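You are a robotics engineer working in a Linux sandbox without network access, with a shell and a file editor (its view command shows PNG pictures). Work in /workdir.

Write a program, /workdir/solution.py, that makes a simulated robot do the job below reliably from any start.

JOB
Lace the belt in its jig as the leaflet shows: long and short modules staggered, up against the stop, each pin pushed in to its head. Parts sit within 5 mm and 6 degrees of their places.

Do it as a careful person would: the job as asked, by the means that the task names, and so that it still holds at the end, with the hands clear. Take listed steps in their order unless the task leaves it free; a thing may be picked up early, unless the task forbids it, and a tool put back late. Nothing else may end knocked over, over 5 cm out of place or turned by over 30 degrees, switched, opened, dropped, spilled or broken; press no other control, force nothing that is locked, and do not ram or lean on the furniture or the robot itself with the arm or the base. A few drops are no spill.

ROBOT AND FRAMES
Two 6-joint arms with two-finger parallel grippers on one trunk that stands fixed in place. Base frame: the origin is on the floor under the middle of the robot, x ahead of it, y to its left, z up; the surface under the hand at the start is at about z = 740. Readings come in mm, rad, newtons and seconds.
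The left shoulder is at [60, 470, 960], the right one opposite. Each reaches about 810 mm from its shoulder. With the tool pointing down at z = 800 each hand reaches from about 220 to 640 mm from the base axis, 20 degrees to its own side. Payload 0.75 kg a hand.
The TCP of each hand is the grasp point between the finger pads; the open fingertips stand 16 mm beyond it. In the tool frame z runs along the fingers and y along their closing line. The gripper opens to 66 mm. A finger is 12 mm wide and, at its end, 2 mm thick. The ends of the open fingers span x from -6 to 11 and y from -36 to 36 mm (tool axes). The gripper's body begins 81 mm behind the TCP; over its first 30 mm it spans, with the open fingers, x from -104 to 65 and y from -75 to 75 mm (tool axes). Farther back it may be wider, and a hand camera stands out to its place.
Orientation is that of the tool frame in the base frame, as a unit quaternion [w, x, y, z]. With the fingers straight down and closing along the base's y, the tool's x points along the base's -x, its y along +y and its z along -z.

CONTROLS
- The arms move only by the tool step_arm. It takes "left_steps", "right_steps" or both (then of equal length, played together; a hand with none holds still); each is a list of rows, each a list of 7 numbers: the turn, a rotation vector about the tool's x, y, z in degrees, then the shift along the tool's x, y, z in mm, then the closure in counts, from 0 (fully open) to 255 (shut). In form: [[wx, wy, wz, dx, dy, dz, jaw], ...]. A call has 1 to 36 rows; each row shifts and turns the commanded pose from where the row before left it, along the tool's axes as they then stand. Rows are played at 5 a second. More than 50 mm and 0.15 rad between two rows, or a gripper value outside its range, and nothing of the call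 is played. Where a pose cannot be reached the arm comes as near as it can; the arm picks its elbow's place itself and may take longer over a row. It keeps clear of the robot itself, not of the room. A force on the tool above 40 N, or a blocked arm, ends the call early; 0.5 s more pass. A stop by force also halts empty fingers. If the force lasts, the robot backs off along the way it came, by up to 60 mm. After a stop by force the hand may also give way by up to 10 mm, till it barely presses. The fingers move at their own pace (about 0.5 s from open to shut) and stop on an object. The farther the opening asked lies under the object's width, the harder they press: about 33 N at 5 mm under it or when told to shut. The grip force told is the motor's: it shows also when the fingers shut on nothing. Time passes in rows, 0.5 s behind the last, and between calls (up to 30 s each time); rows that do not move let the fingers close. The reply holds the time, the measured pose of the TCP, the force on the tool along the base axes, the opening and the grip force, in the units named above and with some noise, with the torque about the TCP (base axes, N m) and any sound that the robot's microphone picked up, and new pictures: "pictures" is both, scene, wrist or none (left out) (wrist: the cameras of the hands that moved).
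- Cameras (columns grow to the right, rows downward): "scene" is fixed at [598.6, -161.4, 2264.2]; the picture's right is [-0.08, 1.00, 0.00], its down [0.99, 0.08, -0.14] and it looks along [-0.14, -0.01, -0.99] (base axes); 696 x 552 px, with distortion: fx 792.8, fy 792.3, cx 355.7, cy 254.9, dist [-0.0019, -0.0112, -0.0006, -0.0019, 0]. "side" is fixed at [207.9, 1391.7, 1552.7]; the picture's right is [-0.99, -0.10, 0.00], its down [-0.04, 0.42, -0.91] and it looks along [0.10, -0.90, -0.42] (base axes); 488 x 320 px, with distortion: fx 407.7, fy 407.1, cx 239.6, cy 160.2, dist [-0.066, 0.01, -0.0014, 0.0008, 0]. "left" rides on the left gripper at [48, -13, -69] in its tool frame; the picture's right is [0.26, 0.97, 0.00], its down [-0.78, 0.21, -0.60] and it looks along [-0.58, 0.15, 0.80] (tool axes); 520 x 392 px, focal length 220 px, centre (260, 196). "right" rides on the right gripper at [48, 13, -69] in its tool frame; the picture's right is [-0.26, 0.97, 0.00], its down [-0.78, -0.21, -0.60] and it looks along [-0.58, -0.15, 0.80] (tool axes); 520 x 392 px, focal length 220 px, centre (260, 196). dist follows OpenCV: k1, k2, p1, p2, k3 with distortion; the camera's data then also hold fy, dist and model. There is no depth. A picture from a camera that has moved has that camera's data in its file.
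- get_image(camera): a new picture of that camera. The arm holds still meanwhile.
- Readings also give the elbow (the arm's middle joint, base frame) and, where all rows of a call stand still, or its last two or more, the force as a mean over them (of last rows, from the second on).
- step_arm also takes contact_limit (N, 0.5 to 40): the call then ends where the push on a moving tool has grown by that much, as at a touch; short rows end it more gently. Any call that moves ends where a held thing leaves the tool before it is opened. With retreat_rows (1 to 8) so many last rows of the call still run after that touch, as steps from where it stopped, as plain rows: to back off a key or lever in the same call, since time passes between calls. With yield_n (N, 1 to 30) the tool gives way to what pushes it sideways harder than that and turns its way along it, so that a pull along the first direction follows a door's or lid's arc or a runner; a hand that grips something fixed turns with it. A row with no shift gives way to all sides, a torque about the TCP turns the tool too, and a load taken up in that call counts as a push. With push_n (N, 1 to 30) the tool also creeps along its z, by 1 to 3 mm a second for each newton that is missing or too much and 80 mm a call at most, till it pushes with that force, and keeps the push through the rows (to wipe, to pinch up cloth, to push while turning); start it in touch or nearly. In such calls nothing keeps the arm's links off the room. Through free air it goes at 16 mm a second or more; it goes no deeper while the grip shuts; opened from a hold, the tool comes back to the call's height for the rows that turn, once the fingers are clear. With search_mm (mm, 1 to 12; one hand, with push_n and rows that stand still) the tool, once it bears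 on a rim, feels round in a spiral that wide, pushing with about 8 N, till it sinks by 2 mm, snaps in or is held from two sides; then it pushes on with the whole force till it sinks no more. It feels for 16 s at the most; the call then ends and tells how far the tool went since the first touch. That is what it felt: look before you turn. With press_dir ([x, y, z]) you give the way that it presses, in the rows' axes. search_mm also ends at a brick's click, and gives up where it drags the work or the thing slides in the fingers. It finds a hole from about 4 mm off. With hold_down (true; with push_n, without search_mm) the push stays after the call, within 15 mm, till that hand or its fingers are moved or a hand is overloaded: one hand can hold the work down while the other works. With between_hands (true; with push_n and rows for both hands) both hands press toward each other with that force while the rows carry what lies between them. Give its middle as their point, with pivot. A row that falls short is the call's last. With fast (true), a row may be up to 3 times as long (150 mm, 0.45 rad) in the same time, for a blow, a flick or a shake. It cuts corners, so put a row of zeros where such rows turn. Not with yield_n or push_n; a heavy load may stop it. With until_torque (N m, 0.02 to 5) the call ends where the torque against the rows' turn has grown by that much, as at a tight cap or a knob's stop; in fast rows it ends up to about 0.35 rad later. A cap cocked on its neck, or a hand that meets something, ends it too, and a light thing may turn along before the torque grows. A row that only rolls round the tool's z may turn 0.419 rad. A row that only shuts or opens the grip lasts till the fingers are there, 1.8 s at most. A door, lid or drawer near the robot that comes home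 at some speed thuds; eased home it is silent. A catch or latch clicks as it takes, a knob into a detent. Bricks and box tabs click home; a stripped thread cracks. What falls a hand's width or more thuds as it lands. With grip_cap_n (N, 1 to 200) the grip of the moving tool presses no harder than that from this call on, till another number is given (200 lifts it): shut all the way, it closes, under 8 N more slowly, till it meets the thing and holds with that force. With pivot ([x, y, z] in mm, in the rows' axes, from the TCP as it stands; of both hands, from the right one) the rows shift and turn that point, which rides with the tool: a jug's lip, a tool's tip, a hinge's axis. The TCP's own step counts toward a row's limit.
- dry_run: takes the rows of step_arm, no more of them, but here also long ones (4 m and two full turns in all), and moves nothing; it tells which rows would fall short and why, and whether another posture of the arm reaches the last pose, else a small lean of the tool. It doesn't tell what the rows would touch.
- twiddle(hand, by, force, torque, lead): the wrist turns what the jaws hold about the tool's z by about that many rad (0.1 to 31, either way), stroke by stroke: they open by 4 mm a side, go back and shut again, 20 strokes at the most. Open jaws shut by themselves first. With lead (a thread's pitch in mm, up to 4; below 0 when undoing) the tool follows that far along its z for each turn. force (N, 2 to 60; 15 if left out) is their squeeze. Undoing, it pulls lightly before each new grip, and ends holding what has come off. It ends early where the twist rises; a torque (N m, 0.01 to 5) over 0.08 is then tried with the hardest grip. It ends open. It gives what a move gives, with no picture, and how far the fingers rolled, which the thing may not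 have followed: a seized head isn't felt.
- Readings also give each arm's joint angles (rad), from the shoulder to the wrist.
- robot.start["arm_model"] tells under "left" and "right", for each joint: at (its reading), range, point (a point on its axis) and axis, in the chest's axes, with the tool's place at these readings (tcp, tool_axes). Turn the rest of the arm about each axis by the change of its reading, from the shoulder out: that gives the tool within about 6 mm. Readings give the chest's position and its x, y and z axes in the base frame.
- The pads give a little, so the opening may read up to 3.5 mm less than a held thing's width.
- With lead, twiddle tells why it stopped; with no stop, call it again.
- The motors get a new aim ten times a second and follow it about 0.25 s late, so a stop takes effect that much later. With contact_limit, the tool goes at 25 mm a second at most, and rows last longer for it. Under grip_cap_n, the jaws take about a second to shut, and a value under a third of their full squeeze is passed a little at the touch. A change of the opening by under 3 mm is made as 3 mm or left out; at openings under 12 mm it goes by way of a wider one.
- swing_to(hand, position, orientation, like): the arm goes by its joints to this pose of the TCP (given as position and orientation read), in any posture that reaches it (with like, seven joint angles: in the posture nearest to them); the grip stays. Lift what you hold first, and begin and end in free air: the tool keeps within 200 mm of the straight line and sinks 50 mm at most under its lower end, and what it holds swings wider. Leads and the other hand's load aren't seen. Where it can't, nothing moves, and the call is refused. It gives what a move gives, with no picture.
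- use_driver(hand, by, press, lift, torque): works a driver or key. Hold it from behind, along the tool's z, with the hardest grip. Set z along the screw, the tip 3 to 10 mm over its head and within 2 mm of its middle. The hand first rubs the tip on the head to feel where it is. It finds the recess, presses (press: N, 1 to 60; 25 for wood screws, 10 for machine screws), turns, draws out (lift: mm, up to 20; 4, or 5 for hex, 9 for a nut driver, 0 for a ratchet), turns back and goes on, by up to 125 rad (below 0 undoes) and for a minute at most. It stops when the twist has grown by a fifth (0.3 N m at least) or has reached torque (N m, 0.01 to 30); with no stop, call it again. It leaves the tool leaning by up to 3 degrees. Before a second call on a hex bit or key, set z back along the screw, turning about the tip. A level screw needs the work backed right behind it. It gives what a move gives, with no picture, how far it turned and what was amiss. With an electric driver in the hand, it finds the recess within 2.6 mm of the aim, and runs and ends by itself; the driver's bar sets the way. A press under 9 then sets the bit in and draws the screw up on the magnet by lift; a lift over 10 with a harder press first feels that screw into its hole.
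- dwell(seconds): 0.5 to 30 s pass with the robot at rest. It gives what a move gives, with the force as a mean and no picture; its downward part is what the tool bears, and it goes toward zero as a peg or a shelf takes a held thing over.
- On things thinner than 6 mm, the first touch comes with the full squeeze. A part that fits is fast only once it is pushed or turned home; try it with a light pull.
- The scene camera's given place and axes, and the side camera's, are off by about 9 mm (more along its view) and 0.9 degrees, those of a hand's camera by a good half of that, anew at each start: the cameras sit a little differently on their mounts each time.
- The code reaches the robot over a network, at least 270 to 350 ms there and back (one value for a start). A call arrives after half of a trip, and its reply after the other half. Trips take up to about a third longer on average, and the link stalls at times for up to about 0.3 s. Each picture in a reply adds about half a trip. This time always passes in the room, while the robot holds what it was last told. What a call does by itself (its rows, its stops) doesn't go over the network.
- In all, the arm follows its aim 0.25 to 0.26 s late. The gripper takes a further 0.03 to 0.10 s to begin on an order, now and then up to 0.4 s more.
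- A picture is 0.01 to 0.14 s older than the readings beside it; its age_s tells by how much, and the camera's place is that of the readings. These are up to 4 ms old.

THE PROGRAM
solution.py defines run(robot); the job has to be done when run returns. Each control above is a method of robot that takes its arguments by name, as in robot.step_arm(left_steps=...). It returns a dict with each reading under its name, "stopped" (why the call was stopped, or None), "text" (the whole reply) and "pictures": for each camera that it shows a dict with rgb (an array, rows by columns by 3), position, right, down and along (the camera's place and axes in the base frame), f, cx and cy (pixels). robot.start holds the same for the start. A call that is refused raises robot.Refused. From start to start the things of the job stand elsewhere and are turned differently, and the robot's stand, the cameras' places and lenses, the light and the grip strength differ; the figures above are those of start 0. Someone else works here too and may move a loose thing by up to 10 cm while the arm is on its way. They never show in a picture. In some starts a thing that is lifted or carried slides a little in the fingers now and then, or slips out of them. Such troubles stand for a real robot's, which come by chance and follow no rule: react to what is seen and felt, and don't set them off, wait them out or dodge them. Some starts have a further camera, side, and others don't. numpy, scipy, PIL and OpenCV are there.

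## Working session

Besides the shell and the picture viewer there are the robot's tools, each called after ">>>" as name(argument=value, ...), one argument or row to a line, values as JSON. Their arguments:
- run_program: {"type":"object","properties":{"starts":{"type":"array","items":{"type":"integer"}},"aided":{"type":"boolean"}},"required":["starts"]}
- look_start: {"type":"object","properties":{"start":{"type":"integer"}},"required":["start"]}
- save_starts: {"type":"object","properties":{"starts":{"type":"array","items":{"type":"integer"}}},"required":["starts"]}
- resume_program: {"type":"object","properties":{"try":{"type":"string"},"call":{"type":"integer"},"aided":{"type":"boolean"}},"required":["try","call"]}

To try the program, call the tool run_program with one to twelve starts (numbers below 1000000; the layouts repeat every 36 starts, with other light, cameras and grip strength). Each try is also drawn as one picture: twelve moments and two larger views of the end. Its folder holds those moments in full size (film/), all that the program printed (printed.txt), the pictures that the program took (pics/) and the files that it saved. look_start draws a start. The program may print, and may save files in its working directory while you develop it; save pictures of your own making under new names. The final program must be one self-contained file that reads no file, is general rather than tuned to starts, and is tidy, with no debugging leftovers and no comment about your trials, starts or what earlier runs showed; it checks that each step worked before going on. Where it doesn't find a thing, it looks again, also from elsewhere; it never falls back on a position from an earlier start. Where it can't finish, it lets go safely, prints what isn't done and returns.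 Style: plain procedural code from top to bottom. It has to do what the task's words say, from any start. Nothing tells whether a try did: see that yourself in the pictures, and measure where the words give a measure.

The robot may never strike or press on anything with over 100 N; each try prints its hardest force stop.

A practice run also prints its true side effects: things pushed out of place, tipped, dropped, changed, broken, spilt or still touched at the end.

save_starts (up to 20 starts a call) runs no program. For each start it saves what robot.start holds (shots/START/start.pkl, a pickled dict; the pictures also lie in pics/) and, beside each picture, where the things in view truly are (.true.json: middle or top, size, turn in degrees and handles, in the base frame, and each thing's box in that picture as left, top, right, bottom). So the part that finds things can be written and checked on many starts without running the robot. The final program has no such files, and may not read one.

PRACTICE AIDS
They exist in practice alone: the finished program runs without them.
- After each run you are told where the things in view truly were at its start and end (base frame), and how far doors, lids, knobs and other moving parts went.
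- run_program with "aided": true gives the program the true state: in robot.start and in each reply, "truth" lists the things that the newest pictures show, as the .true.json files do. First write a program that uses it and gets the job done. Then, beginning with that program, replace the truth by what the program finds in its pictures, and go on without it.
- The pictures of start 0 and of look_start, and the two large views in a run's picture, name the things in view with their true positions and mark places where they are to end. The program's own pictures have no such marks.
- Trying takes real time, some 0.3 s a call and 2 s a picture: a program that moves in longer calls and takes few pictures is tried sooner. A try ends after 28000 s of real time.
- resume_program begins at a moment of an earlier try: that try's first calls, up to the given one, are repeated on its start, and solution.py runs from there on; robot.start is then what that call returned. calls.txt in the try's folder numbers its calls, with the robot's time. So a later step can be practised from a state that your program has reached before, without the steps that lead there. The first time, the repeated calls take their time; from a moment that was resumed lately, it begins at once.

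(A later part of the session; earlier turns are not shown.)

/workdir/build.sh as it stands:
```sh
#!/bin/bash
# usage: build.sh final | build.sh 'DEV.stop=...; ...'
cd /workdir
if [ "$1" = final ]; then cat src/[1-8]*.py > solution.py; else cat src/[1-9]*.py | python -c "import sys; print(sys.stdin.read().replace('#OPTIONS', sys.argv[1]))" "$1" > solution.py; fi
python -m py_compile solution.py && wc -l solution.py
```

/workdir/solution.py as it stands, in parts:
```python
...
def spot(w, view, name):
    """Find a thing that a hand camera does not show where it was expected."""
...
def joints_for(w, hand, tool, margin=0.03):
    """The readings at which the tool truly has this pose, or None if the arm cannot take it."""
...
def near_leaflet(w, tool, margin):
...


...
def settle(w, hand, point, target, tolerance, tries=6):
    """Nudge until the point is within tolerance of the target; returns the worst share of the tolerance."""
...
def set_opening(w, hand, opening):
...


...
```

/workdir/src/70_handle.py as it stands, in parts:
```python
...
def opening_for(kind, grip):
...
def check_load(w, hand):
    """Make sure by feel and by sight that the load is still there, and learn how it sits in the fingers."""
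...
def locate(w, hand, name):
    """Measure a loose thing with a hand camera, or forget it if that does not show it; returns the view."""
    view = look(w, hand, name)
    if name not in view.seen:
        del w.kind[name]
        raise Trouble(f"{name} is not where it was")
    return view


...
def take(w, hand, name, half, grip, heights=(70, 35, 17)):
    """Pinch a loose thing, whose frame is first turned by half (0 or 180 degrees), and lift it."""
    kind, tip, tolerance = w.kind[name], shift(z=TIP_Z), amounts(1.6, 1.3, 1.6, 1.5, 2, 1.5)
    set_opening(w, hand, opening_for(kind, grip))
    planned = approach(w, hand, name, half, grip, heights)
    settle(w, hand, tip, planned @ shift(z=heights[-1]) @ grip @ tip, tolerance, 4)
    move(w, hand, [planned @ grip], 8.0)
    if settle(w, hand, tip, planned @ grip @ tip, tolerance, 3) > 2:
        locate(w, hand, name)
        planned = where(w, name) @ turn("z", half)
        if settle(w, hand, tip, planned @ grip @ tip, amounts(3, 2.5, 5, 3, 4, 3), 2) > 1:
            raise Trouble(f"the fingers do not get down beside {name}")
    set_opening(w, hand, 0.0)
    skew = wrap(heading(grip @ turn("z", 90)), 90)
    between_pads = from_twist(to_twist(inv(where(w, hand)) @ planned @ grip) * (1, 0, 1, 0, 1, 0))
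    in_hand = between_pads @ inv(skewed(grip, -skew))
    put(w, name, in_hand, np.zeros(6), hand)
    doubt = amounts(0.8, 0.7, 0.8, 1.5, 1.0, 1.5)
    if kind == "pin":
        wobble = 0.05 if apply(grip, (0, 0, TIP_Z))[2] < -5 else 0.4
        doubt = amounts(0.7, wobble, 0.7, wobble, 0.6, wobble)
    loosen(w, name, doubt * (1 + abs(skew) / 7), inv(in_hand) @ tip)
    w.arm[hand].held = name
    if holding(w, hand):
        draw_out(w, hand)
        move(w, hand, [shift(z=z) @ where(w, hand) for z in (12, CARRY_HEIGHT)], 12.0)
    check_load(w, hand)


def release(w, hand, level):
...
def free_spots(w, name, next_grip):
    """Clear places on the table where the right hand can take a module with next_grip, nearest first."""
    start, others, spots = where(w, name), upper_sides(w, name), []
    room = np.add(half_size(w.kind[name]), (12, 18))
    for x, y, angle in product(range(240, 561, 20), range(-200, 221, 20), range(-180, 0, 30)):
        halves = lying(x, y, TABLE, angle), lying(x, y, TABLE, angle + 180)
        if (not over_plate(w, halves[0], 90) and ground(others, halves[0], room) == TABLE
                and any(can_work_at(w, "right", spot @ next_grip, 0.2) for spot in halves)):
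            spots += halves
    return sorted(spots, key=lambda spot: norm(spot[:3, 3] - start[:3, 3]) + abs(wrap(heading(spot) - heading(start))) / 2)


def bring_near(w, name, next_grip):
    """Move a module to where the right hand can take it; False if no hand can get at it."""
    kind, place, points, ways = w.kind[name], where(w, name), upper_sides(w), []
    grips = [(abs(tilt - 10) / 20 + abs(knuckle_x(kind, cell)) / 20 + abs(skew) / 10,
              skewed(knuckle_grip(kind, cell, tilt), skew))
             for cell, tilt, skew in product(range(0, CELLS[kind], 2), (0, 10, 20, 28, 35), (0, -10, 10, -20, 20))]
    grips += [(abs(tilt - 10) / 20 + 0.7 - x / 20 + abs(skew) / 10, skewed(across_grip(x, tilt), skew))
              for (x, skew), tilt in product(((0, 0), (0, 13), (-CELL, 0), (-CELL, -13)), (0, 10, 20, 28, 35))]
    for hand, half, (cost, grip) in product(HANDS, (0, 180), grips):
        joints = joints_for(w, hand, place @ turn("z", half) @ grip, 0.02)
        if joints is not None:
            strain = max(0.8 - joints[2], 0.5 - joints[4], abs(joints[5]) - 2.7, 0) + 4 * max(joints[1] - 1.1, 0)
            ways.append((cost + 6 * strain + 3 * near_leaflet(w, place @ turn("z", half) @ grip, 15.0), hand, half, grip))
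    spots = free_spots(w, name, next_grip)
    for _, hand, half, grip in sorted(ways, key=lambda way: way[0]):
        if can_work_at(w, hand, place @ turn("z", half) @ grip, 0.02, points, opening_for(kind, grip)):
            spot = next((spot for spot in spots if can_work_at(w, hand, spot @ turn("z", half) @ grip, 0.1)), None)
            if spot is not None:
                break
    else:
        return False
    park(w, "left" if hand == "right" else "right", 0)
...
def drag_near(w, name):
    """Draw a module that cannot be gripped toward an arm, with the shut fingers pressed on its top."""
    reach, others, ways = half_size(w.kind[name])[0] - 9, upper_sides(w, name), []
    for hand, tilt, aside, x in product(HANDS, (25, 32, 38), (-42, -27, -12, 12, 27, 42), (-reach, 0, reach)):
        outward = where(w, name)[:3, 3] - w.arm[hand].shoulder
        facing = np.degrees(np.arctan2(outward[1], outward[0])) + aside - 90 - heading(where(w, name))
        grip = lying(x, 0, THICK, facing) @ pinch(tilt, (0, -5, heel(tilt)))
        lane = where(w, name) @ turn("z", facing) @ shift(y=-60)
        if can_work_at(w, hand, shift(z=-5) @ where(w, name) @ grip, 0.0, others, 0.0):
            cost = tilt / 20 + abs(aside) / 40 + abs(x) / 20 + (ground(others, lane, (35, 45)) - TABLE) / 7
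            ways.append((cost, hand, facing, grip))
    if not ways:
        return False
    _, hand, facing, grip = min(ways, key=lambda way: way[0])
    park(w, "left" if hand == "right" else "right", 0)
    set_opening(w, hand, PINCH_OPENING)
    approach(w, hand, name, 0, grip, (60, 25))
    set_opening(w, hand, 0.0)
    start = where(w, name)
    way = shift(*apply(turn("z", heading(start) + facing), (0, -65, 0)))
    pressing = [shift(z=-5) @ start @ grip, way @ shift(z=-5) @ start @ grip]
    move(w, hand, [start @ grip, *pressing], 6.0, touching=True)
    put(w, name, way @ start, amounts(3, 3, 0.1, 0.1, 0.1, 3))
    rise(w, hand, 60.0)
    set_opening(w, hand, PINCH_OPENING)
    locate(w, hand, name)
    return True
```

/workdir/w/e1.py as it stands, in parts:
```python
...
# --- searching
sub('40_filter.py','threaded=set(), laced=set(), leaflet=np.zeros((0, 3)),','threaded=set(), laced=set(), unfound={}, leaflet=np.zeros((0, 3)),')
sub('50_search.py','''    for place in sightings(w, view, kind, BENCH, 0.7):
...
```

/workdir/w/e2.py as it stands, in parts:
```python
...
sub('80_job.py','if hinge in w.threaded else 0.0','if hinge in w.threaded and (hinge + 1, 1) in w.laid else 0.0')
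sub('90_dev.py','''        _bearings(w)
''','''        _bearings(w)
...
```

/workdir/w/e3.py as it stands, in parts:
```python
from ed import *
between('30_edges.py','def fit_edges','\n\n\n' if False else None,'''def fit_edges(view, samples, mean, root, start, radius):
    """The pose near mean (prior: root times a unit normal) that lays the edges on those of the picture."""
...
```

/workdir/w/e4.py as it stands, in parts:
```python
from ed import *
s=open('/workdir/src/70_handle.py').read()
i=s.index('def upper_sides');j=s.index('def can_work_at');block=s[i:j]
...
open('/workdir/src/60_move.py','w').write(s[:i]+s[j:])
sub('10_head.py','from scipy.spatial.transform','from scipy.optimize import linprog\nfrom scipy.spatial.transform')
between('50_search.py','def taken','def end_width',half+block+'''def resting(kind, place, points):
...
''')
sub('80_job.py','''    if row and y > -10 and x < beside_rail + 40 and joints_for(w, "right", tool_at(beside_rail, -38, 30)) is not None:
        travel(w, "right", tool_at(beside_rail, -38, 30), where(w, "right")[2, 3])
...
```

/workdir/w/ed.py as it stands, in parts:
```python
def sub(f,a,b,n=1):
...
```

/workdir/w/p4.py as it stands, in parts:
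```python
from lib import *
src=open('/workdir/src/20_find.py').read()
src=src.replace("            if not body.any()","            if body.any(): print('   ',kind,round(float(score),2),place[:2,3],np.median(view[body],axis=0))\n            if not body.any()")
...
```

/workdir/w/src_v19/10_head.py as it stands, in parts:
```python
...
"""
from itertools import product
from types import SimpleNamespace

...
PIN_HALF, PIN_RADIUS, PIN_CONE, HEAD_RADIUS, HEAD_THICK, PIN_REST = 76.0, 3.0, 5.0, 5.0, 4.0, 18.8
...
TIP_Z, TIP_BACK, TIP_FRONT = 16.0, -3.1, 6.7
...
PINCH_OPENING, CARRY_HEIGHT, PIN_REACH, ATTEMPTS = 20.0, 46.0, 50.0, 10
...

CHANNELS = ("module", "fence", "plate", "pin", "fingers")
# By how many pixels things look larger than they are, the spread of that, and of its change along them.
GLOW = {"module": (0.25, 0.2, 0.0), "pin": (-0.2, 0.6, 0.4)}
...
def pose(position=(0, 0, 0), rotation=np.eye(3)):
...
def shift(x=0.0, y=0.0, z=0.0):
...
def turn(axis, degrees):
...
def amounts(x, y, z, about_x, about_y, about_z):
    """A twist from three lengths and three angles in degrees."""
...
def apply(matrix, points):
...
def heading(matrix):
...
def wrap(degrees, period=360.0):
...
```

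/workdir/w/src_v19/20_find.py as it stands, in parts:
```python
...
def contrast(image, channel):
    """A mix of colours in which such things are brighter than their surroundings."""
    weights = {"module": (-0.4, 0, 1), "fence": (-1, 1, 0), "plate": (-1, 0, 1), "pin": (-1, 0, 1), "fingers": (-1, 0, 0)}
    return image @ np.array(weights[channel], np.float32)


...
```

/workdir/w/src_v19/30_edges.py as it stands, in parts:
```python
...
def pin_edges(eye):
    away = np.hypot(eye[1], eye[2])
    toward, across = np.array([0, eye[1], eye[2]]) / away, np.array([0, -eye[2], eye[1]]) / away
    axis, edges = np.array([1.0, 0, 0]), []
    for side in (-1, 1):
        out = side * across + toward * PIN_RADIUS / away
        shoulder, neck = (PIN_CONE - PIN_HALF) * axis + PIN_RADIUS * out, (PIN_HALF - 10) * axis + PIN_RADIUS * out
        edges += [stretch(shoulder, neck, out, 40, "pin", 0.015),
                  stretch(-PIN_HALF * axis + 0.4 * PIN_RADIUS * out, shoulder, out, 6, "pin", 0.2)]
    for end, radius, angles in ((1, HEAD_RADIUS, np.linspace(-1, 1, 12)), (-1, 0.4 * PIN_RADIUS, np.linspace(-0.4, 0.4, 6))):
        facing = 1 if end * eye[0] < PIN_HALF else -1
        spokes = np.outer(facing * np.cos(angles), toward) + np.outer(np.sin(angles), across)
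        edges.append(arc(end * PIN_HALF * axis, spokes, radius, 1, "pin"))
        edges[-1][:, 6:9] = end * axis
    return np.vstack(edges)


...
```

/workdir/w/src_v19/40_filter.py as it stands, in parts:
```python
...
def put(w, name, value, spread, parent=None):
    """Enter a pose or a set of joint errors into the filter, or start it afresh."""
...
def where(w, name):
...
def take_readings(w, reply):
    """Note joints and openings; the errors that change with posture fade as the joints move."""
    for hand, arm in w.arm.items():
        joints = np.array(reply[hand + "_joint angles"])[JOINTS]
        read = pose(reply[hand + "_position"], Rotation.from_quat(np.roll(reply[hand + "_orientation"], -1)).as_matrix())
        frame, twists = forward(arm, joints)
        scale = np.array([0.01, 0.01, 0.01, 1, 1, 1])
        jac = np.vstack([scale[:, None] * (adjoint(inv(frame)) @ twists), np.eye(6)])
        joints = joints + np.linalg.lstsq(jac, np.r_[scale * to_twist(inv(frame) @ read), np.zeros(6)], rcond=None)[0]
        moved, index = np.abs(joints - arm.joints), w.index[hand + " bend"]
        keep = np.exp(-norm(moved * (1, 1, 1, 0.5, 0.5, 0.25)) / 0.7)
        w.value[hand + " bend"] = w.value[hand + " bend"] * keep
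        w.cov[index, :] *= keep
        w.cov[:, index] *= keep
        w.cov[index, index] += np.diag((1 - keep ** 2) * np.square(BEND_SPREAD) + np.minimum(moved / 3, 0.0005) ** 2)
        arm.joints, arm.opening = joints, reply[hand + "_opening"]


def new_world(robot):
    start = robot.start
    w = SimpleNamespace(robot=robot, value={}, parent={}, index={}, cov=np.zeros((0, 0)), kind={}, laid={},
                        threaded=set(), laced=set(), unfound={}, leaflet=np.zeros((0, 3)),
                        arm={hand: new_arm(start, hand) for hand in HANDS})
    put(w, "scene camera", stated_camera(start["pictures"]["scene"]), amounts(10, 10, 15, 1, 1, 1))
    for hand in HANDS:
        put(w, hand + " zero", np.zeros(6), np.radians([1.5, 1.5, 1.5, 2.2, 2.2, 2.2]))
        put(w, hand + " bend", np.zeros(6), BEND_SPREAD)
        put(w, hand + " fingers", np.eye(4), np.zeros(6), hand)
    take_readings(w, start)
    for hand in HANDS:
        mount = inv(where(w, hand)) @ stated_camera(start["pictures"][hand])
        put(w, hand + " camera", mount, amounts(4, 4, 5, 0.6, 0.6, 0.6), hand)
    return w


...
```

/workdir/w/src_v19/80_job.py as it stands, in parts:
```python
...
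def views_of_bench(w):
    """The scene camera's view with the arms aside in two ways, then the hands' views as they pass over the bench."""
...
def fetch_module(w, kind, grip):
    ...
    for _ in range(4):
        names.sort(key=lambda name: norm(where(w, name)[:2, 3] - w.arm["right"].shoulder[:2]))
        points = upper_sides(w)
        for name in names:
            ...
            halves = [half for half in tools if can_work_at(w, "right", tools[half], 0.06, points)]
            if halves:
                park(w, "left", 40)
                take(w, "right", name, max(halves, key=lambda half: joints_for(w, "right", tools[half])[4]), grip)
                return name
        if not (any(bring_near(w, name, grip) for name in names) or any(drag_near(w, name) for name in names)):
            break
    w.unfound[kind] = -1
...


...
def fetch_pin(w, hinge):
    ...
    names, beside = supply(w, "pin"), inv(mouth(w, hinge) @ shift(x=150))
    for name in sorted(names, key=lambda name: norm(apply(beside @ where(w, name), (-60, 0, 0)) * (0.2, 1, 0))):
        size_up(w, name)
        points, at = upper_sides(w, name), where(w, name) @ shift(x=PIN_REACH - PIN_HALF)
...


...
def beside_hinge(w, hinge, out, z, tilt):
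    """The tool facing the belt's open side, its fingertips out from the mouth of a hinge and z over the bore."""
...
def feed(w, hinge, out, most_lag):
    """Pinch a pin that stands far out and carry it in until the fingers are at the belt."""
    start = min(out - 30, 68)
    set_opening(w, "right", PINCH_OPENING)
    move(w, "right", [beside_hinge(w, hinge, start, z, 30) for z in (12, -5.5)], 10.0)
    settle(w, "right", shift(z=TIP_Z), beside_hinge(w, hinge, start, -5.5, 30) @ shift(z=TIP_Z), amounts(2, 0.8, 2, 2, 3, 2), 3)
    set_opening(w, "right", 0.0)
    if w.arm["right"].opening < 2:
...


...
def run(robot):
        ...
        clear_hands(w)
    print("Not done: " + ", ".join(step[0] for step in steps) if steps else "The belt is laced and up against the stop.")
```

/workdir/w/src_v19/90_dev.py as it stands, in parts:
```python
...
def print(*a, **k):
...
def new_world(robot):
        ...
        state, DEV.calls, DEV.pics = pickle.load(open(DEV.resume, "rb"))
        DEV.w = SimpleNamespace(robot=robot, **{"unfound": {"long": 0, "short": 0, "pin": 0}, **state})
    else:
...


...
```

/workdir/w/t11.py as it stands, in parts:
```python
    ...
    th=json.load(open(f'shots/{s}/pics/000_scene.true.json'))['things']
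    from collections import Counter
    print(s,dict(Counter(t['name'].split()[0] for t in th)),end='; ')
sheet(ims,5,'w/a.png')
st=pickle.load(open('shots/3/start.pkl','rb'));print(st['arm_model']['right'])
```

```bash
cd /workdir/w && python - <<'E'
from ed import *
sub('10_head.py','from itertools import product\n','from collections import Counter\nfrom itertools import product\n')
sub('40_filter.py','threaded=set(), laced=set(), unfound={}, leaflet=np.zeros((0, 3)),','threaded=set(), laced=set(), unfound={}, missed=Counter(), leaflet=np.zeros((0, 3)),')
sub('70_handle.py','''    set_opening(w, hand, opening_for(kind, grip))
    planned = approach''','''    w.missed[name] += 1
    set_opening(w, hand, opening_for(kind, grip))
    planned = approach''')
sub('70_handle.py','''(12, CARRY_HEIGHT)], 12.0)
    check_load(w, hand)
''','''(12, CARRY_HEIGHT)], 12.0)
    check_load(w, hand)
    w.missed[name] = 0
''')
sub('70_handle.py','''    put(w, name, way @ start, amounts(3, 3, 0.1, 0.1, 0.1, 3))
''','''    put(w, name, way @ start, amounts(3, 3, 0.1, 0.1, 0.1, 3))
    w.missed[name] = 0
''')
sub('80_job.py','''        del w.kind[name]
    for view in views_of_bench(w):''','''        del w.kind[name], w.missed[name]
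    for view in views_of_bench(w):''')
sub('80_job.py','''        names.sort(key=lambda name: norm(where(w, name)[:2, 3] - w.arm["right"].shoulder[:2]))
''','''        names.sort(key=lambda name: (w.missed[name] // 2, norm(where(w, name)[:2, 3] - w.arm["right"].shoulder[:2])))
''')
sub('80_job.py','''            if halves:
''','''            if halves and w.missed[name] < 3:
''')
sub('80_job.py','''        if not (any(bring_near(w, name, grip) for name in names) or any(drag_near(w, name) for name in names)):
''','''        if not (any(w.missed[name] < 6 and bring_near(w, name, grip) for name in names)
                or any(drag_near(w, name) for name in names)):
''')
sub('80_job.py','''    for name in sorted(names, key=lambda name: norm(apply(beside @ where(w, name), (-60, 0, 0)) * (0.2, 1, 0))):
''','''    names.sort(key=lambda name: (w.missed[name] // 2, norm(apply(beside @ where(w, name), (-60, 0, 0)) * (0.2, 1, 0))))
    for name in names:
''')
# long lines
sub('20_find.py','''    weights = {"module": (-0.4, 0, 1), "fence": (-1, 1, 0), "plate": (-1, 0, 1), "pin": (-1, 0, 1), "fingers": (-1, 0, 0)}
    return image @ np.array(weights[channel], np.float32)''','''    return image @ np.array(COLOUR_MIX[channel], np.float32)''')
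sub('10_head.py','''CHANNELS = ("module", "fence", "plate", "pin", "fingers")
''','''COLOUR_MIX = {"module": (-0.4, 0, 1), "fence": (-1, 1, 0), "plate": (-1, 0, 1), "pin": (-1, 0, 1),
              "fingers": (-1, 0, 0)}
CHANNELS = tuple(COLOUR_MIX)
''')
sub('30_edges.py','''    for end, radius, angles in ((1, HEAD_RADIUS, np.linspace(-1, 1, 12)), (-1, 0.4 * PIN_RADIUS, np.linspace(-0.4, 0.4, 6))):
        facing = 1 if end * eye[0] < PIN_HALF else -1
''','''    for end, radius, span, count in ((1, HEAD_RADIUS, 1.0, 12), (-1, 0.4 * PIN_RADIUS, 0.4, 6)):
        facing, angles = 1 if end * eye[0] < PIN_HALF else -1, np.linspace(-span, span, count)
''')
sub('40_filter.py','''        read = pose(reply[hand + "_position"], Rotation.from_quat(np.roll(reply[hand + "_orientation"], -1)).as_matrix())
''','''        rotation = Rotation.from_quat(np.roll(reply[hand + "_orientation"], -1))
        read = pose(reply[hand + "_position"], rotation.as_matrix())
''')
sub('70_handle.py','''    return sorted(spots, key=lambda spot: norm(spot[:3, 3] - start[:3, 3]) + abs(wrap(heading(spot) - heading(start))) / 2)
''','''    return sorted(spots, key=lambda spot: norm((spot - start)[:3, 3]) + abs(heading(inv(start) @ spot)) / 2)
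''')
sub('70_handle.py','''        joints = joints_for(w, hand, place @ turn("z", half) @ grip, 0.02)
        if joints is not None:
            strain = max(0.8 - joints[2], 0.5 - joints[4], abs(joints[5]) - 2.7, 0) + 4 * max(joints[1] - 1.1, 0)
            ways.append((cost + 6 * strain + 3 * near_leaflet(w, place @ turn("z", half) @ grip, 15.0), hand, half, grip))
''','''        tool = place @ turn("z", half) @ grip
        joints = joints_for(w, hand, tool, 0.02)
        if joints is not None:
            strain = max(0.8 - joints[2], 0.5 - joints[4], abs(joints[5]) - 2.7, 0) + 4 * max(joints[1] - 1.1, 0)
            ways.append((cost + 6 * strain + 3 * near_leaflet(w, tool, 15.0), hand, half, grip))
''')
sub('80_job.py','''    start = min(out - 30, 68)
''','''    start, tip = min(out - 30, 68), shift(z=TIP_Z)
''')
sub('80_job.py','''    settle(w, "right", shift(z=TIP_Z), beside_hinge(w, hinge, start, -5.5, 30) @ shift(z=TIP_Z), amounts(2, 0.8, 2, 2, 3, 2), 3)
''','''    settle(w, "right", tip, beside_hinge(w, hinge, start, -5.5, 30) @ tip, amounts(2, 0.8, 2, 2, 3, 2), 3)
''')
sub('80_job.py','''    print("Not done: " + ", ".join(step[0] for step in steps) if steps else "The belt is laced and up against the stop.")''','''    undone = ", ".join(step[0] for step in steps)
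    print(f"Not done: {undone}." if steps else "The belt is laced and up against the stop.")''')
sub('90_dev.py','{"unfound": {"long": 0, "short": 0, "pin": 0}, **state}','{"missed": Counter(), **state}')
E
cd /workdir; awk 'length>120{print FILENAME": "FNR": "length}' src/[1-8]*.py; ./build.sh final; python -c "
import solution"; python -m pyflakes solution.py 2>&1 | head
```

```text
1715 solution.py
python3.13: No module named pyflakes
```

>>> run_program(
  starts=[102,110],
)

```text
start 102: the program ran to its end; ended at 1670 s after 711 calls; force stops 0; side effects: none; picture: runs/027_start102/film.png
truly, at the start (base frame, mm): long belt module middle [272.0, 11.0, 747.0], turned -94.0 degrees; short belt module middle [257.0, -95.0, 747.0], turned -85.0 degrees; long belt module middle [249.0, -192.0, 747.0], turned -81.0 degrees; short belt module middle [317.0, 130.0, 747.0], turned -71.0 degrees; hinge pin middle [271.0, -643.0, 759.0], turned -75.0 degrees; long belt module middle [376.0, -61.0, 747.0], turned 114.0 degrees; short belt module middle [356.0, -221.0, 747.0], turned -136.0 degrees; hinge pin middle [307.0, -633.0, 759.0], turned -75.0 degrees; long belt module middle [581.0, 78.0, 747.0], turned -98.0 degrees; short belt module middle [560.0, -163.0, 747.0], turned -96.0 degrees; hinge pin middle [344.0, -623.0, 759.0], turned -75.0 degrees; long belt module middle [468.0, -194.0, 747.0], turned -91.0 degrees; short belt module middle [502.0, -35.0, 747.0], turned 133.0 degrees; hinge pin middle [381.0, -613.0, 759.0], turned -75.0 degrees; belt leaflet middle [695.0, -438.0, 873.0], turned -102.0 degrees; pin rest middle [324.0, -625.0, 750.0], turned -75.0 degrees
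truly, at the end (base frame, mm): long belt module middle [391.0, -399.0, 765.0], turned 90.0 degrees; short belt module middle [466.0, -324.0, 765.0], turned 90.0 degrees; long belt module middle [504.0, -349.0, 765.0], turned 90.0 degrees; short belt module middle [354.0, -424.0, 765.0], turned -89.0 degrees; hinge pin middle [372.0, -376.0, 764.0], turned -90.0 degrees; long belt module middle [429.0, -349.0, 765.0], turned -90.0 degrees; short belt module middle [504.0, -424.0, 765.0], turned 90.0 degrees; long belt module middle [354.0, -349.0, 765.0], turned -90.0 degrees; short belt module middle [429.0, -424.0, 765.0], turned -90.0 degrees; long belt module middle [466.0, -399.0, 765.0], turned 90.0 degrees; short belt module middle [391.0, -324.0, 765.0], turned 90.0 degrees; pin rest middle [324.0, -625.0, 750.0], turned -75.0 degrees; belt leaflet middle [695.0, -438.0, 873.0], turned -102.0 degrees
Mishap: long 4 lies otherwise than expected.
Mishap: long 5 lies otherwise than expected.
Mishap: short 1 lies otherwise than expected.
Mishap: short 1 lies otherwise than expected.
Mishap: short 1 lies otherwise than expected.
Mishap: the left arm was stopped (stopped in row 6 (left hand): the held thing left the tool; the commanded pose is now the measured one).
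Mishap: short 1 lies otherwise than expected.
The belt is laced and up against the stop.

start 110: the program ran to its end; ended at 2375 s after 949 calls; force stops 0; side effects: none; picture: runs/027_start110/film.png
truly, at the start (base frame, mm): long belt module middle [267.0, 236.0, 747.0], turned -80.0 degrees; short belt module middle [277.0, 133.0, 747.0], turned -85.0 degrees; long belt module middle [244.0, 11.0, 747.0], turned -93.0 degrees; short belt module middle [376.0, 274.0, 747.0], turned 104.0 degrees; hinge pin middle [335.0, -368.0, 759.0], turned -128.0 degrees; long belt module middle [386.0, 82.0, 747.0], turned -86.0 degrees; short belt module middle [335.0, -42.0, 747.0], turned -44.0 degrees; hinge pin middle [365.0, -392.0, 759.0], turned -128.0 degrees; long belt module middle [573.0, 253.0, 747.0], turned 114.0 degrees; short belt module middle [460.0, 23.0, 747.0], turned -98.0 degrees; hinge pin middle [395.0, -415.0, 759.0], turned -128.0 degrees; long belt module middle [547.0, -1.0, 747.0], turned -107.0 degrees; short belt module middle [634.0, 132.0, 747.0], turned -88.0 degrees; hinge pin middle [425.0, -439.0, 759.0], turned -128.0 degrees
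truly, at the end (base frame, mm): long belt module middle [391.0, -199.0, 765.0], turned -90.0 degrees; short belt module middle [466.0, -124.0, 765.0], turned -90.0 degrees; long belt module middle [504.0, -149.0, 765.0], turned 90.0 degrees; short belt module middle [429.0, -224.0, 765.0], turned 90.0 degrees; hinge pin middle [372.0, -176.0, 764.0], turned -90.0 degrees; long belt module middle [466.0, -199.0, 765.0], turned -90.0 degrees; short belt module middle [504.0, -224.0, 765.0], turned 90.0 degrees; hinge pin middle [410.0, -176.0, 764.0], turned -90.0 degrees; long belt module middle [354.0, -149.0, 765.0], turned 90.0 degrees; short belt module middle [354.0, -224.0, 765.0], turned -89.0 degrees; hinge pin middle [448.0, -177.0, 764.0], turned -90.0 degrees; long belt module middle [429.0, -150.0, 765.0], turned -90.0 degrees; short belt module middle [391.0, -124.0, 765.0], turned -90.0 degrees; hinge pin middle [485.0, -177.0, 764.0], turned -90.0 degrees; pin rest middle [413.0, -329.0, 750.0], turned -110.0 degrees
Mishap: short 4 lies otherwise than expected.
Mishap: short 4 lies otherwise than expected.
Mishap: short 4 is not where it was.
The belt is laced and up against the stop.
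```

View /workdir/runs/027_start102/film.png

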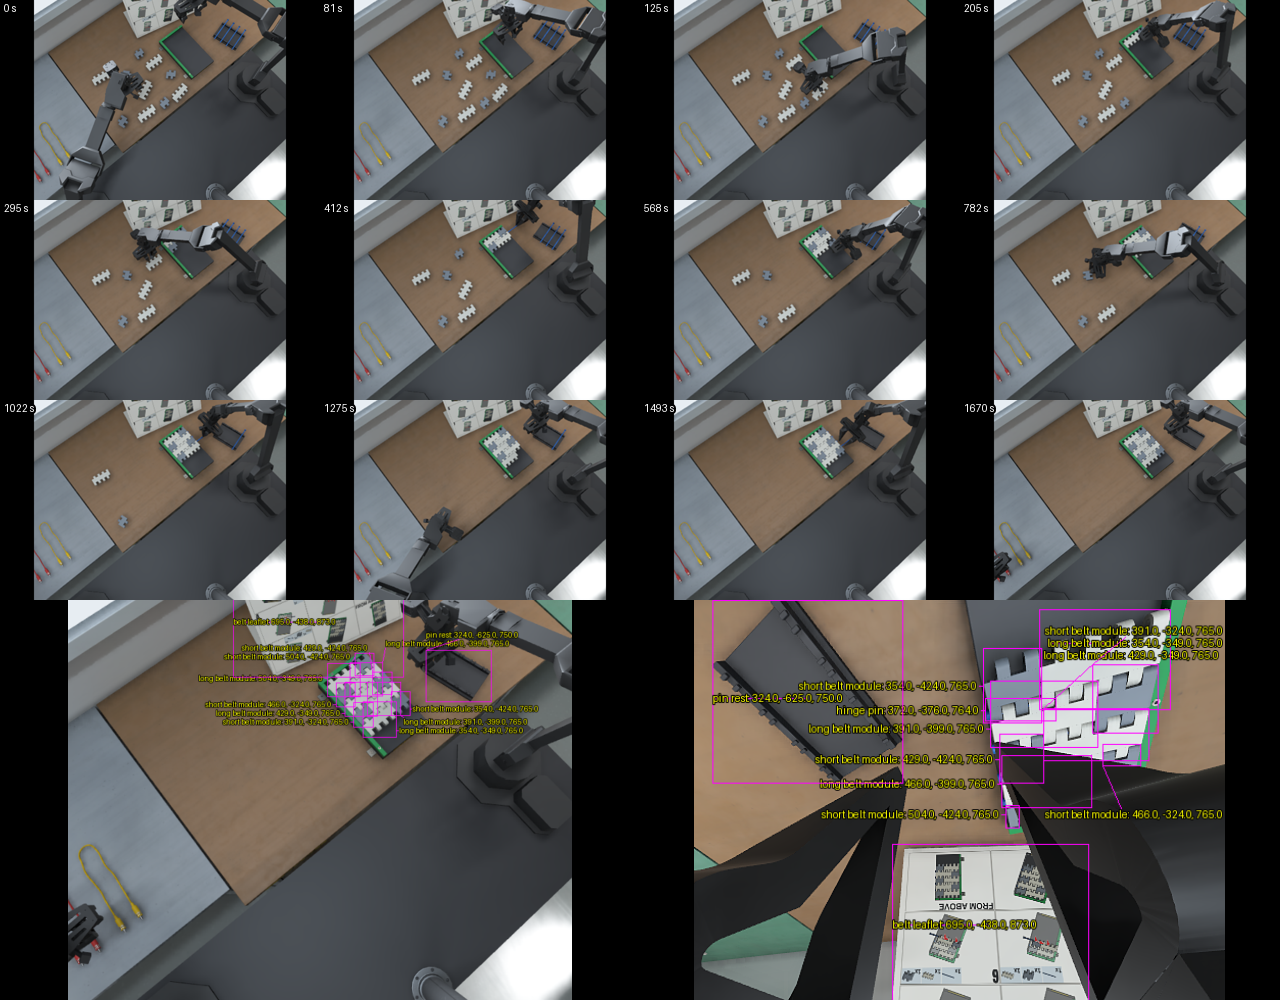

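View /workdir/runs/027_start110/film.png

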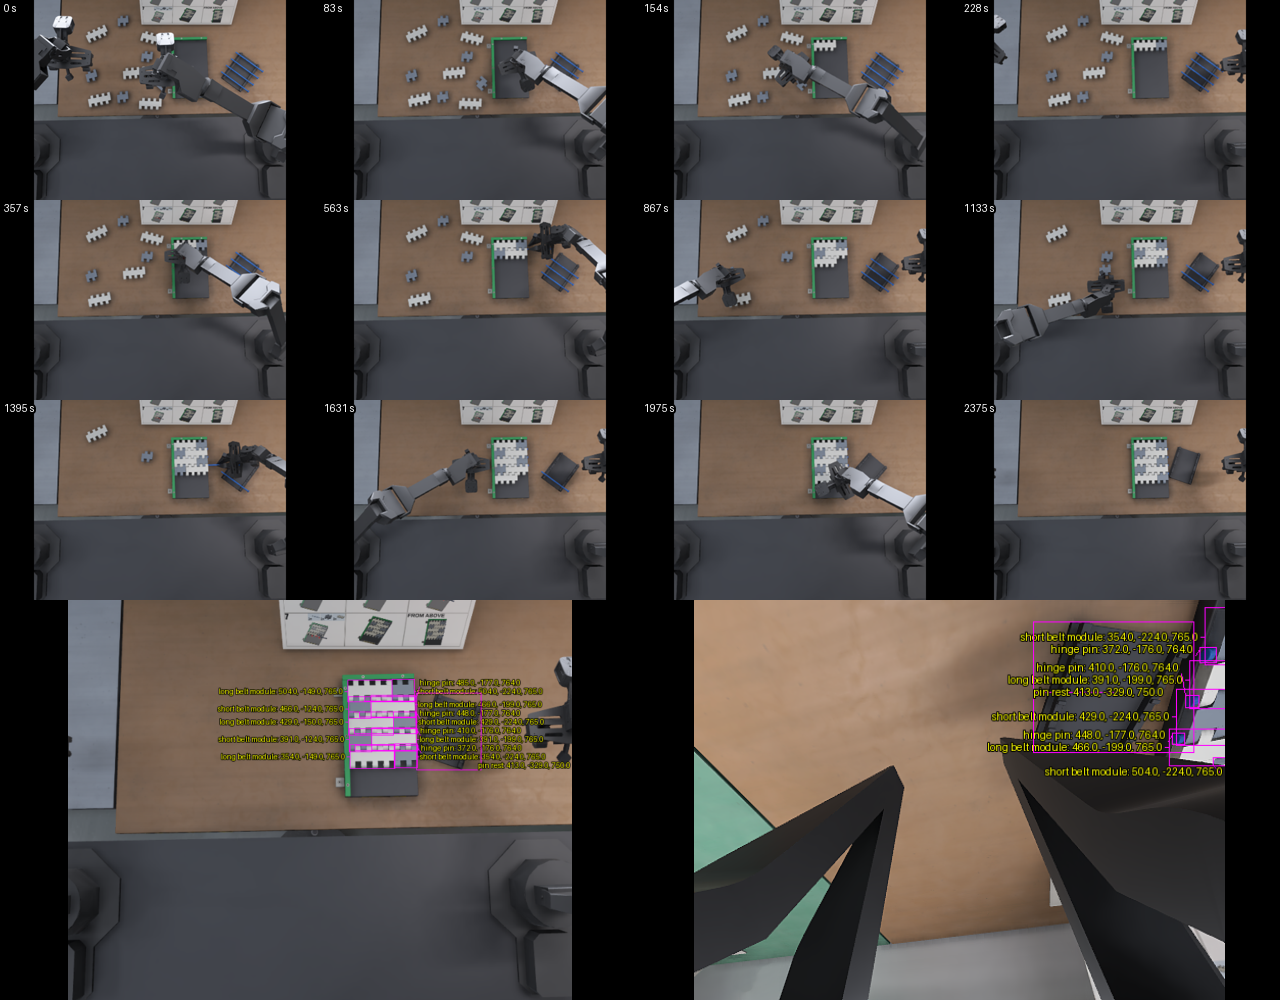

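```bash
cd /workdir && cp solution.py w/final_v1.py && ./build.sh 'DEV.shown=10'
```

```text
1928 solution.py
```

>>> run_program(
  starts=[102,110,6,10,11,12],
  aided=true,
)

```text
start 102: the program ran to its end; ended at 1531 s after 673 calls; force stops 0; side effects: none; picture: runs/028_start102/film.png
truly, at the start (base frame, mm): long belt module middle [272.0, 11.0, 747.0], turned -94.0 degrees; short belt module middle [257.0, -95.0, 747.0], turned -85.0 degrees; long belt module middle [249.0, -192.0, 747.0], turned -81.0 degrees; short belt module middle [317.0, 130.0, 747.0], turned -71.0 degrees; hinge pin middle [271.0, -643.0, 759.0], turned -75.0 degrees; long belt module middle [376.0, -61.0, 747.0], turned 114.0 degrees; short belt module middle [356.0, -221.0, 747.0], turned -136.0 degrees; hinge pin middle [307.0, -633.0, 759.0], turned -75.0 degrees; long belt module middle [581.0, 78.0, 747.0], turned -98.0 degrees; short belt module middle [560.0, -163.0, 747.0], turned -96.0 degrees; hinge pin middle [344.0, -623.0, 759.0], turned -75.0 degrees; long belt module middle [468.0, -194.0, 747.0], turned -91.0 degrees; short belt module middle [502.0, -35.0, 747.0], turned 133.0 degrees; hinge pin middle [381.0, -613.0, 759.0], turned -75.0 degrees; belt leaflet middle [695.0, -438.0, 873.0], turned -102.0 degrees; pin rest middle [324.0, -625.0, 750.0], turned -75.0 degrees
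truly, at the end (base frame, mm): long belt module middle [429.0, -350.0, 765.0], turned 90.0 degrees; short belt module middle [466.0, -324.0, 765.0], turned 90.0 degrees; long belt module middle [504.0, -350.0, 765.0], turned 90.0 degrees; short belt module middle [354.0, -424.0, 765.0], turned -89.0 degrees; hinge pin middle [372.0, -376.0, 764.0], turned -89.0 degrees; long belt module middle [466.0, -399.0, 765.0], turned -90.0 degrees; short belt module middle [504.0, -424.0, 765.0], turned 90.0 degrees; hinge pin middle [410.0, -376.0, 764.0], turned -90.0 degrees; long belt module middle [353.0, -349.0, 765.0], turned -90.0 degrees; short belt module middle [429.0, -424.0, 765.0], turned -90.0 degrees; hinge pin middle [448.0, -377.0, 764.0], turned -90.0 degrees; long belt module middle [391.0, -399.0, 765.0], turned 90.0 degrees; short belt module middle [391.0, -324.0, 765.0], turned 90.0 degrees; pin rest middle [325.0, -625.0, 750.0], turned -75.0 degrees; belt leaflet middle [695.0, -438.0, 873.0], turned -102.0 degrees
NOTES
  c102 MISHAP long 4 lies otherwise than expected
  c108 MISHAP long 4 lies otherwise than expected
  c175 LAG 43.0 to go
  c304 LAG 28.5 to go
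  c503 MISHAP long 5 lies otherwise than expected
  c539 MISHAP short 1 lies otherwise than expected
  c564 MISHAP short 1 lies otherwise than expected
  7
OUTS {0: [108.6, 94.6, 42.4, 4.0, 4.2], 1: [107.0, 80.0, 41.2, 4.0, 4.0], 2: [105.0, 51.2, 3.8, 5.2, 3.8], 3: [107.8, 51.8, 3.8, 3.8]}
END calls 673 pics 166 real 1119s cpu 85s laid 10 laced 4 zero [ -2.7 -11.8  15.5  46.7 -37.1  22.6] [ 33.5  16.3 -38.5   4.5  13.2 -55. ]

start 110: the program ran to its end; ended at 468 s after 163 calls; force stops 1, the hardest at 40 N; side effects: none; picture: runs/028_start110/film.png
truly, at the start (base frame, mm): long belt module middle [267.0, 236.0, 747.0], turned -80.0 degrees; short belt module middle [277.0, 133.0, 747.0], turned -85.0 degrees; long belt module middle [244.0, 11.0, 747.0], turned -93.0 degrees; short belt module middle [376.0, 274.0, 747.0], turned 104.0 degrees; hinge pin middle [335.0, -368.0, 759.0], turned -128.0 degrees; long belt module middle [386.0, 82.0, 747.0], turned -86.0 degrees; short belt module middle [335.0, -42.0, 747.0], turned -44.0 degrees; hinge pin middle [365.0, -392.0, 759.0], turned -128.0 degrees; long belt module middle [573.0, 253.0, 747.0], turned 114.0 degrees; short belt module middle [460.0, 23.0, 747.0], turned -98.0 degrees; hinge pin middle [395.0, -415.0, 759.0], turned -128.0 degrees; long belt module middle [547.0, -1.0, 747.0], turned -107.0 degrees; short belt module middle [634.0, 132.0, 747.0], turned -88.0 degrees; hinge pin middle [425.0, -439.0, 759.0], turned -128.0 degrees
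truly, at the end (base frame, mm): long belt module middle [267.0, 236.0, 747.0], turned -80.0 degrees; short belt module middle [277.0, 133.0, 747.0], turned -85.0 degrees; long belt module middle [573.0, -143.0, 747.0], turned 93.0 degrees; short belt module middle [376.0, 274.0, 747.0], turned 104.0 degrees; hinge pin middle [335.0, -368.0, 759.0], turned -128.0 degrees; long belt module middle [315.0, -2.0, 754.0], turned -144.0 degrees; short belt module middle [335.0, -42.0, 747.0], turned -44.0 degrees; hinge pin middle [365.0, -392.0, 759.0], turned -128.0 degrees; long belt module middle [573.0, 253.0, 747.0], turned 114.0 degrees; short belt module middle [460.0, 23.0, 747.0], turned -98.0 degrees; hinge pin middle [395.0, -415.0, 759.0], turned -128.0 degrees; long belt module middle [547.0, -1.0, 747.0], turned -107.0 degrees; short belt module middle [634.0, 132.0, 747.0], turned -88.0 degrees; hinge pin middle [425.0, -439.0, 759.0], turned -128.0 degrees; pin rest middle [381.0, -401.0, 750.0], turned -128.0 degrees; belt leaflet middle [708.0, -165.0, 873.0], turned -91.0 degrees
NOTES
  c24 MISHAP long 3 lies otherwise than expected
  c45 MISHAP the right arm was stopped (stopped in row 12 (right hand): the force on the tool passed its limit a
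  c52 MISHAP long 3 is not where it was
  c62 MISHAP long 2 lies otherwise than expected
  c89 MISHAP long 2 lies otherwise than expected
  c115 MISHAP long 2 does not slide into its place
  c122 MISHAP long 2 lies otherwise than expected
  c148 MISHAP long 2 is not where it was
  c156 MISHAP long 4 lies otherwise than expected
  c163 MISHAP long 4 lies otherwise than expected
  11
OUTS {}
END calls 163 pics 35 real 349s cpu 61s laid 0 laced 0 zero [ 35.3  -7.1  16.2  26.  -13.4 -18.9] [-52.    8.4 -17.8  -0.6 -27.3 -67. ]

start 6: the program ran to its end; ended at 1649 s after 707 calls; force stops 0; side effects: none; picture: runs/028_start6/film.png
truly, at the start (base frame, mm): long belt module middle [303.0, 88.0, 747.0], turned -92.0 degrees; short belt module middle [329.0, -9.0, 747.0], turned -95.0 degrees; long belt module middle [291.0, -134.0, 747.0], turned -92.0 degrees; short belt module middle [437.0, 87.0, 747.0], turned 73.0 degrees; hinge pin middle [444.0, -618.0, 759.0], turned -62.0 degrees; long belt module middle [418.0, -53.0, 747.0], turned -81.0 degrees; short belt module middle [433.0, -177.0, 747.0], turned -91.0 degrees; hinge pin middle [477.0, -600.0, 759.0], turned -62.0 degrees; long belt module middle [558.0, 114.0, 747.0], turned 37.0 degrees; short belt module middle [512.0, -24.0, 747.0], turned -99.0 degrees; hinge pin middle [511.0, -582.0, 759.0], turned -62.0 degrees; long belt module middle [517.0, -147.0, 747.0], turned -103.0 degrees; short belt module middle [618.0, -193.0, 747.0], turned 52.0 degrees; hinge pin middle [544.0, -564.0, 759.0], turned -62.0 degrees
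truly, at the end (base frame, mm): long belt module middle [441.0, -349.0, 765.0], turned -90.0 degrees; short belt module middle [516.0, -274.0, 765.0], turned 90.0 degrees; long belt module middle [554.0, -299.0, 765.0], turned 90.0 degrees; short belt module middle [402.0, -374.0, 765.0], turned 91.0 degrees; long belt module middle [516.0, -349.0, 765.0], turned -90.0 degrees; short belt module middle [554.0, -374.0, 765.0], turned 90.0 degrees; long belt module middle [402.0, -299.0, 765.0], turned -90.0 degrees; short belt module middle [441.0, -274.0, 765.0], turned -90.0 degrees; long belt module middle [479.0, -299.0, 765.0], turned -90.0 degrees; short belt module middle [479.0, -374.0, 765.0], turned 90.0 degrees; pin rest middle [493.0, -588.0, 750.0], turned -62.0 degrees
NOTES
  c28 MISHAP long 3 lies otherwise than expected
  c172 LAG 9.9 to go
  c194 MISHAP long 5 lies otherwise than expected
  c285 LAG 51.4 to go
  c296 LAG 40.8 to go
  c309 LAG 6.5 to go
  c337 MISHAP the right arm was stopped (stopped in row 7 (right hand): the held thing left the tool; the comman
  c457 LAG 52.5 to go
  c462 tamp (3, 0) [-0.5  0.1  0.1 -0.1  0.   0.1]
  c471 tamp (3, 1) [-0.3 -0.   0.2 -0.1  0.1  0. ]
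  12
OUTS {0: [103.4, 56.8, 3.8, 3.8], 1: [107.0, 99.0, 83.4, 46.4, 4.0, 4.4], 2: [104.8, 100.4, 100.2, 88.8, 47.6, 3.8, 4.2], 3: [105.0, 98.6, 45.2, 4.0, 4.0]}
END calls 707 pics 172 real 1145s cpu 71s laid 10 laced 4 zero [-15.8   9.8 -16.7 -13.6  49.4 -28.7] [   2.1   32.8  -66.7   13.1   25.5 -110.6]

start 10: the program ran to its end; ended at 1866 s after 800 calls; force stops 0; side effects: none; picture: runs/028_start10/film.png
truly, at the start (base frame, mm): long belt module middle [290.0, 265.0, 747.0], turned 86.0 degrees; short belt module middle [258.0, 147.0, 747.0], turned -99.0 degrees; long belt module middle [275.0, 13.0, 747.0], turned -168.0 degrees; short belt module middle [474.0, 268.0, 747.0], turned -37.0 degrees; hinge pin middle [298.0, -445.0, 759.0], turned -79.0 degrees; long belt module middle [366.0, 126.0, 747.0], turned -75.0 degrees; short belt module middle [442.0, -10.0, 747.0], turned -66.0 degrees; hinge pin middle [335.0, -437.0, 759.0], turned -79.0 degrees; long belt module middle [565.0, 279.0, 747.0], turned -106.0 degrees; short belt module middle [462.0, 116.0, 747.0], turned -76.0 degrees; hinge pin middle [372.0, -430.0, 759.0], turned -79.0 degrees; long belt module middle [598.0, -32.0, 747.0], turned -91.0 degrees; short belt module middle [570.0, 174.0, 747.0], turned 158.0 degrees; hinge pin middle [410.0, -423.0, 759.0], turned -79.0 degrees
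truly, at the end (base frame, mm): long belt module middle [391.0, -199.0, 765.0], turned 90.0 degrees; short belt module middle [466.0, -124.0, 765.0], turned -90.0 degrees; long belt module middle [504.0, -149.0, 765.0], turned -90.0 degrees; short belt module middle [354.0, -224.0, 765.0], turned -89.0 degrees; hinge pin middle [373.0, -176.0, 764.0], turned -90.0 degrees; long belt module middle [467.0, -199.0, 765.0], turned -90.0 degrees; short belt module middle [504.0, -224.0, 765.0], turned -90.0 degrees; hinge pin middle [410.0, -176.0, 764.0], turned -90.0 degrees; long belt module middle [354.0, -149.0, 765.0], turned -90.0 degrees; short belt module middle [429.0, -224.0, 765.0], turned -90.0 degrees; hinge pin middle [448.0, -177.0, 764.0], turned -90.0 degrees; long belt module middle [429.0, -149.0, 765.0], turned -90.0 degrees; short belt module middle [391.0, -124.0, 765.0], turned 90.0 degrees; hinge pin middle [485.0, -176.0, 764.0], turned -90.0 degrees; pin rest middle [353.0, -431.0, 750.0], turned -79.0 degrees
NOTES
  c147 MISHAP the right arm was stopped (stopped in row 13 (right hand): the held thing left the tool; the comma
  c154 MISHAP long 1 lies otherwise than expected
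  c248 MISHAP long 5 lies otherwise than expected
  c566 LAG 37.2 to go
  c600 MISHAP long 4 lies otherwise than expected
  5
OUTS {0: [105.2, 50.8, 4.0, 4.0], 1: [105.0, 51.0, 4.0, 4.4], 2: [106.8, 88.0, 42.4, 3.8, 4.8, 3.8], 3: [107.0, 52.0, 4.0, 3.8]}
END calls 800 pics 195 real 1208s cpu 85s laid 10 laced 4 zero [ 11.    1.4  -4.9 -21.8 -16.7  19.6] [  5.5  11.3 -13.5 -47.   23.   53.8]

start 11: the program ran to its end; ended at 1781 s after 793 calls; force stops 0; side effects: none; picture: runs/028_start11/film.png
truly, at the start (base frame, mm): long belt module middle [347.0, 194.0, 747.0], turned -110.0 degrees; short belt module middle [360.0, 83.0, 747.0], turned -63.0 degrees; long belt module middle [316.0, -29.0, 747.0], turned -82.0 degrees; short belt module middle [462.0, 218.0, 747.0], turned -39.0 degrees; hinge pin middle [330.0, -519.0, 759.0], turned -56.0 degrees; long belt module middle [444.0, 73.0, 747.0], turned -89.0 degrees; short belt module middle [475.0, -32.0, 747.0], turned -167.0 degrees; hinge pin middle [362.0, -498.0, 759.0], turned -56.0 degrees; long belt module middle [564.0, 264.0, 747.0], turned 66.0 degrees; short belt module middle [515.0, 65.0, 747.0], turned -93.0 degrees; hinge pin middle [393.0, -477.0, 759.0], turned -56.0 degrees; long belt module middle [578.0, -20.0, 747.0], turned -14.0 degrees; short belt module middle [577.0, 146.0, 747.0], turned 89.0 degrees; hinge pin middle [425.0, -456.0, 759.0], turned -56.0 degrees
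truly, at the end (base frame, mm): long belt module middle [441.0, -249.0, 765.0], turned -90.0 degrees; short belt module middle [517.0, -174.0, 765.0], turned -90.0 degrees; long belt module middle [554.0, -200.0, 765.0], turned 90.0 degrees; short belt module middle [441.0, -174.0, 765.0], turned -90.0 degrees; hinge pin middle [422.0, -226.0, 764.0], turned -90.0 degrees; long belt module middle [517.0, -249.0, 765.0], turned -90.0 degrees; short belt module middle [554.0, -274.0, 765.0], turned 90.0 degrees; hinge pin middle [460.0, -227.0, 764.0], turned -90.0 degrees; long belt module middle [404.0, -199.0, 765.0], turned 90.0 degrees; short belt module middle [479.0, -274.0, 765.0], turned 90.0 degrees; hinge pin middle [498.0, -227.0, 764.0], turned -90.0 degrees; long belt module middle [479.0, -199.0, 765.0], turned -90.0 degrees; short belt module middle [404.0, -274.0, 765.0], turned 90.0 degrees; hinge pin middle [535.0, -227.0, 764.0], turned -90.0 degrees; pin rest middle [377.0, -484.0, 750.0], turned -56.0 degrees
NOTES
  c83 MISHAP the right arm was stopped (stopped in row 6 (right hand): the held thing left the tool; the command
  c89 MISHAP short 4 lies otherwise than expected
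  c203 LAG 44.5 to go
  c323 MISHAP the right arm was stopped (stopped in row 5 (right hand): the held thing left the tool; the comman
  c330 MISHAP short 3 lies otherwise than expected
  c401 LAG 47.9 to go
  c410 LAG 51.0 to go
  c421 LAG 27.4 to go
  c744 LAG 34.0 to go
  9
OUTS {0: [107.0, 95.0, 44.2, 4.0, 4.6], 1: [105.8, 95.8, 90.6, 67.8, 3.8, 4.0], 2: [105.6, 53.0, 3.8, 4.6], 3: [106.0, 82.8, 42.8, 3.8, 3.8]}
END calls 793 pics 193 real 1164s cpu 84s laid 10 laced 4 zero [19.6 -0.8  1.2 -6.6 21.5 24.7] [  6.5 -31.4  62.3  -2.3  -2.7  54.1]

start 12: the program ran to its end; ended at 1513 s after 668 calls; force stops 0; side effects: none; picture: runs/028_start12/film.png
truly, at the start (base frame, mm): long belt module middle [243.0, 122.0, 747.0], turned -90.0 degrees; short belt module middle [258.0, 3.0, 747.0], turned -79.0 degrees; long belt module middle [283.0, -96.0, 747.0], turned -88.0 degrees; short belt module middle [361.0, 218.0, 747.0], turned 105.0 degrees; hinge pin middle [378.0, -550.0, 759.0], turned -61.0 degrees; long belt module middle [363.0, 21.0, 747.0], turned -98.0 degrees; short belt module middle [374.0, -139.0, 747.0], turned -140.0 degrees; hinge pin middle [411.0, -532.0, 759.0], turned -61.0 degrees; long belt module middle [458.0, 128.0, 747.0], turned 108.0 degrees; short belt module middle [456.0, 22.0, 747.0], turned -84.0 degrees; hinge pin middle [444.0, -513.0, 759.0], turned -61.0 degrees; long belt module middle [469.0, -88.0, 747.0], turned -89.0 degrees; short belt module middle [597.0, -111.0, 747.0], turned 113.0 degrees; hinge pin middle [477.0, -495.0, 759.0], turned -61.0 degrees
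truly, at the end (base frame, mm): long belt module middle [391.0, -299.0, 765.0], turned 90.0 degrees; short belt module middle [466.0, -224.0, 765.0], turned 90.0 degrees; long belt module middle [504.0, -249.0, 765.0], turned 90.0 degrees; short belt module middle [353.0, -324.0, 765.0], turned 91.0 degrees; hinge pin middle [372.0, -276.0, 764.0], turned -90.0 degrees; long belt module middle [429.0, -250.0, 765.0], turned -90.0 degrees; short belt module middle [504.0, -324.0, 765.0], turned -90.0 degrees; hinge pin middle [410.0, -276.0, 764.0], turned -90.0 degrees; long belt module middle [353.0, -249.0, 765.0], turned 90.0 degrees; short belt module middle [429.0, -324.0, 765.0], turned -90.0 degrees; hinge pin middle [448.0, -277.0, 764.0], turned -90.0 degrees; long belt module middle [466.0, -299.0, 765.0], turned -90.0 degrees; short belt module middle [391.0, -224.0, 765.0], turned 90.0 degrees; hinge pin middle [485.0, -276.0, 764.0], turned -90.0 degrees; pin rest middle [428.0, -516.0, 750.0], turned -60.0 degrees; belt leaflet middle [770.0, -338.0, 873.0], turned -87.0 degrees
NOTES
  c130 tamp (1, 0) [-0.1 -1.1  0.  -0.1  0.1 -0.7]
  c178 LAG 6.6 to go
  c352 MISHAP long 1 lies otherwise than expected
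  c435 LAG 20.9 to go
  c601 LAG 35.9 to go
  c614 LAG 5.8 to go
  6
OUTS {0: [108.8, 59.4, 4.0, 5.2, 3.8], 1: [108.2, 50.8, 3.8, 4.4], 2: [107.2, 70.8, 3.8, 5.0, 3.8], 3: [106.4, 83.4, 47.0, 3.8, 4.0]}
END calls 668 pics 161 real 1054s cpu 67s laid 10 laced 4 zero [ -6.8  -6.2   4.1  33.8  14.8 -15.7] [  8.3 -12.1  15.3  -3.3  -5.6 -29.6]
```

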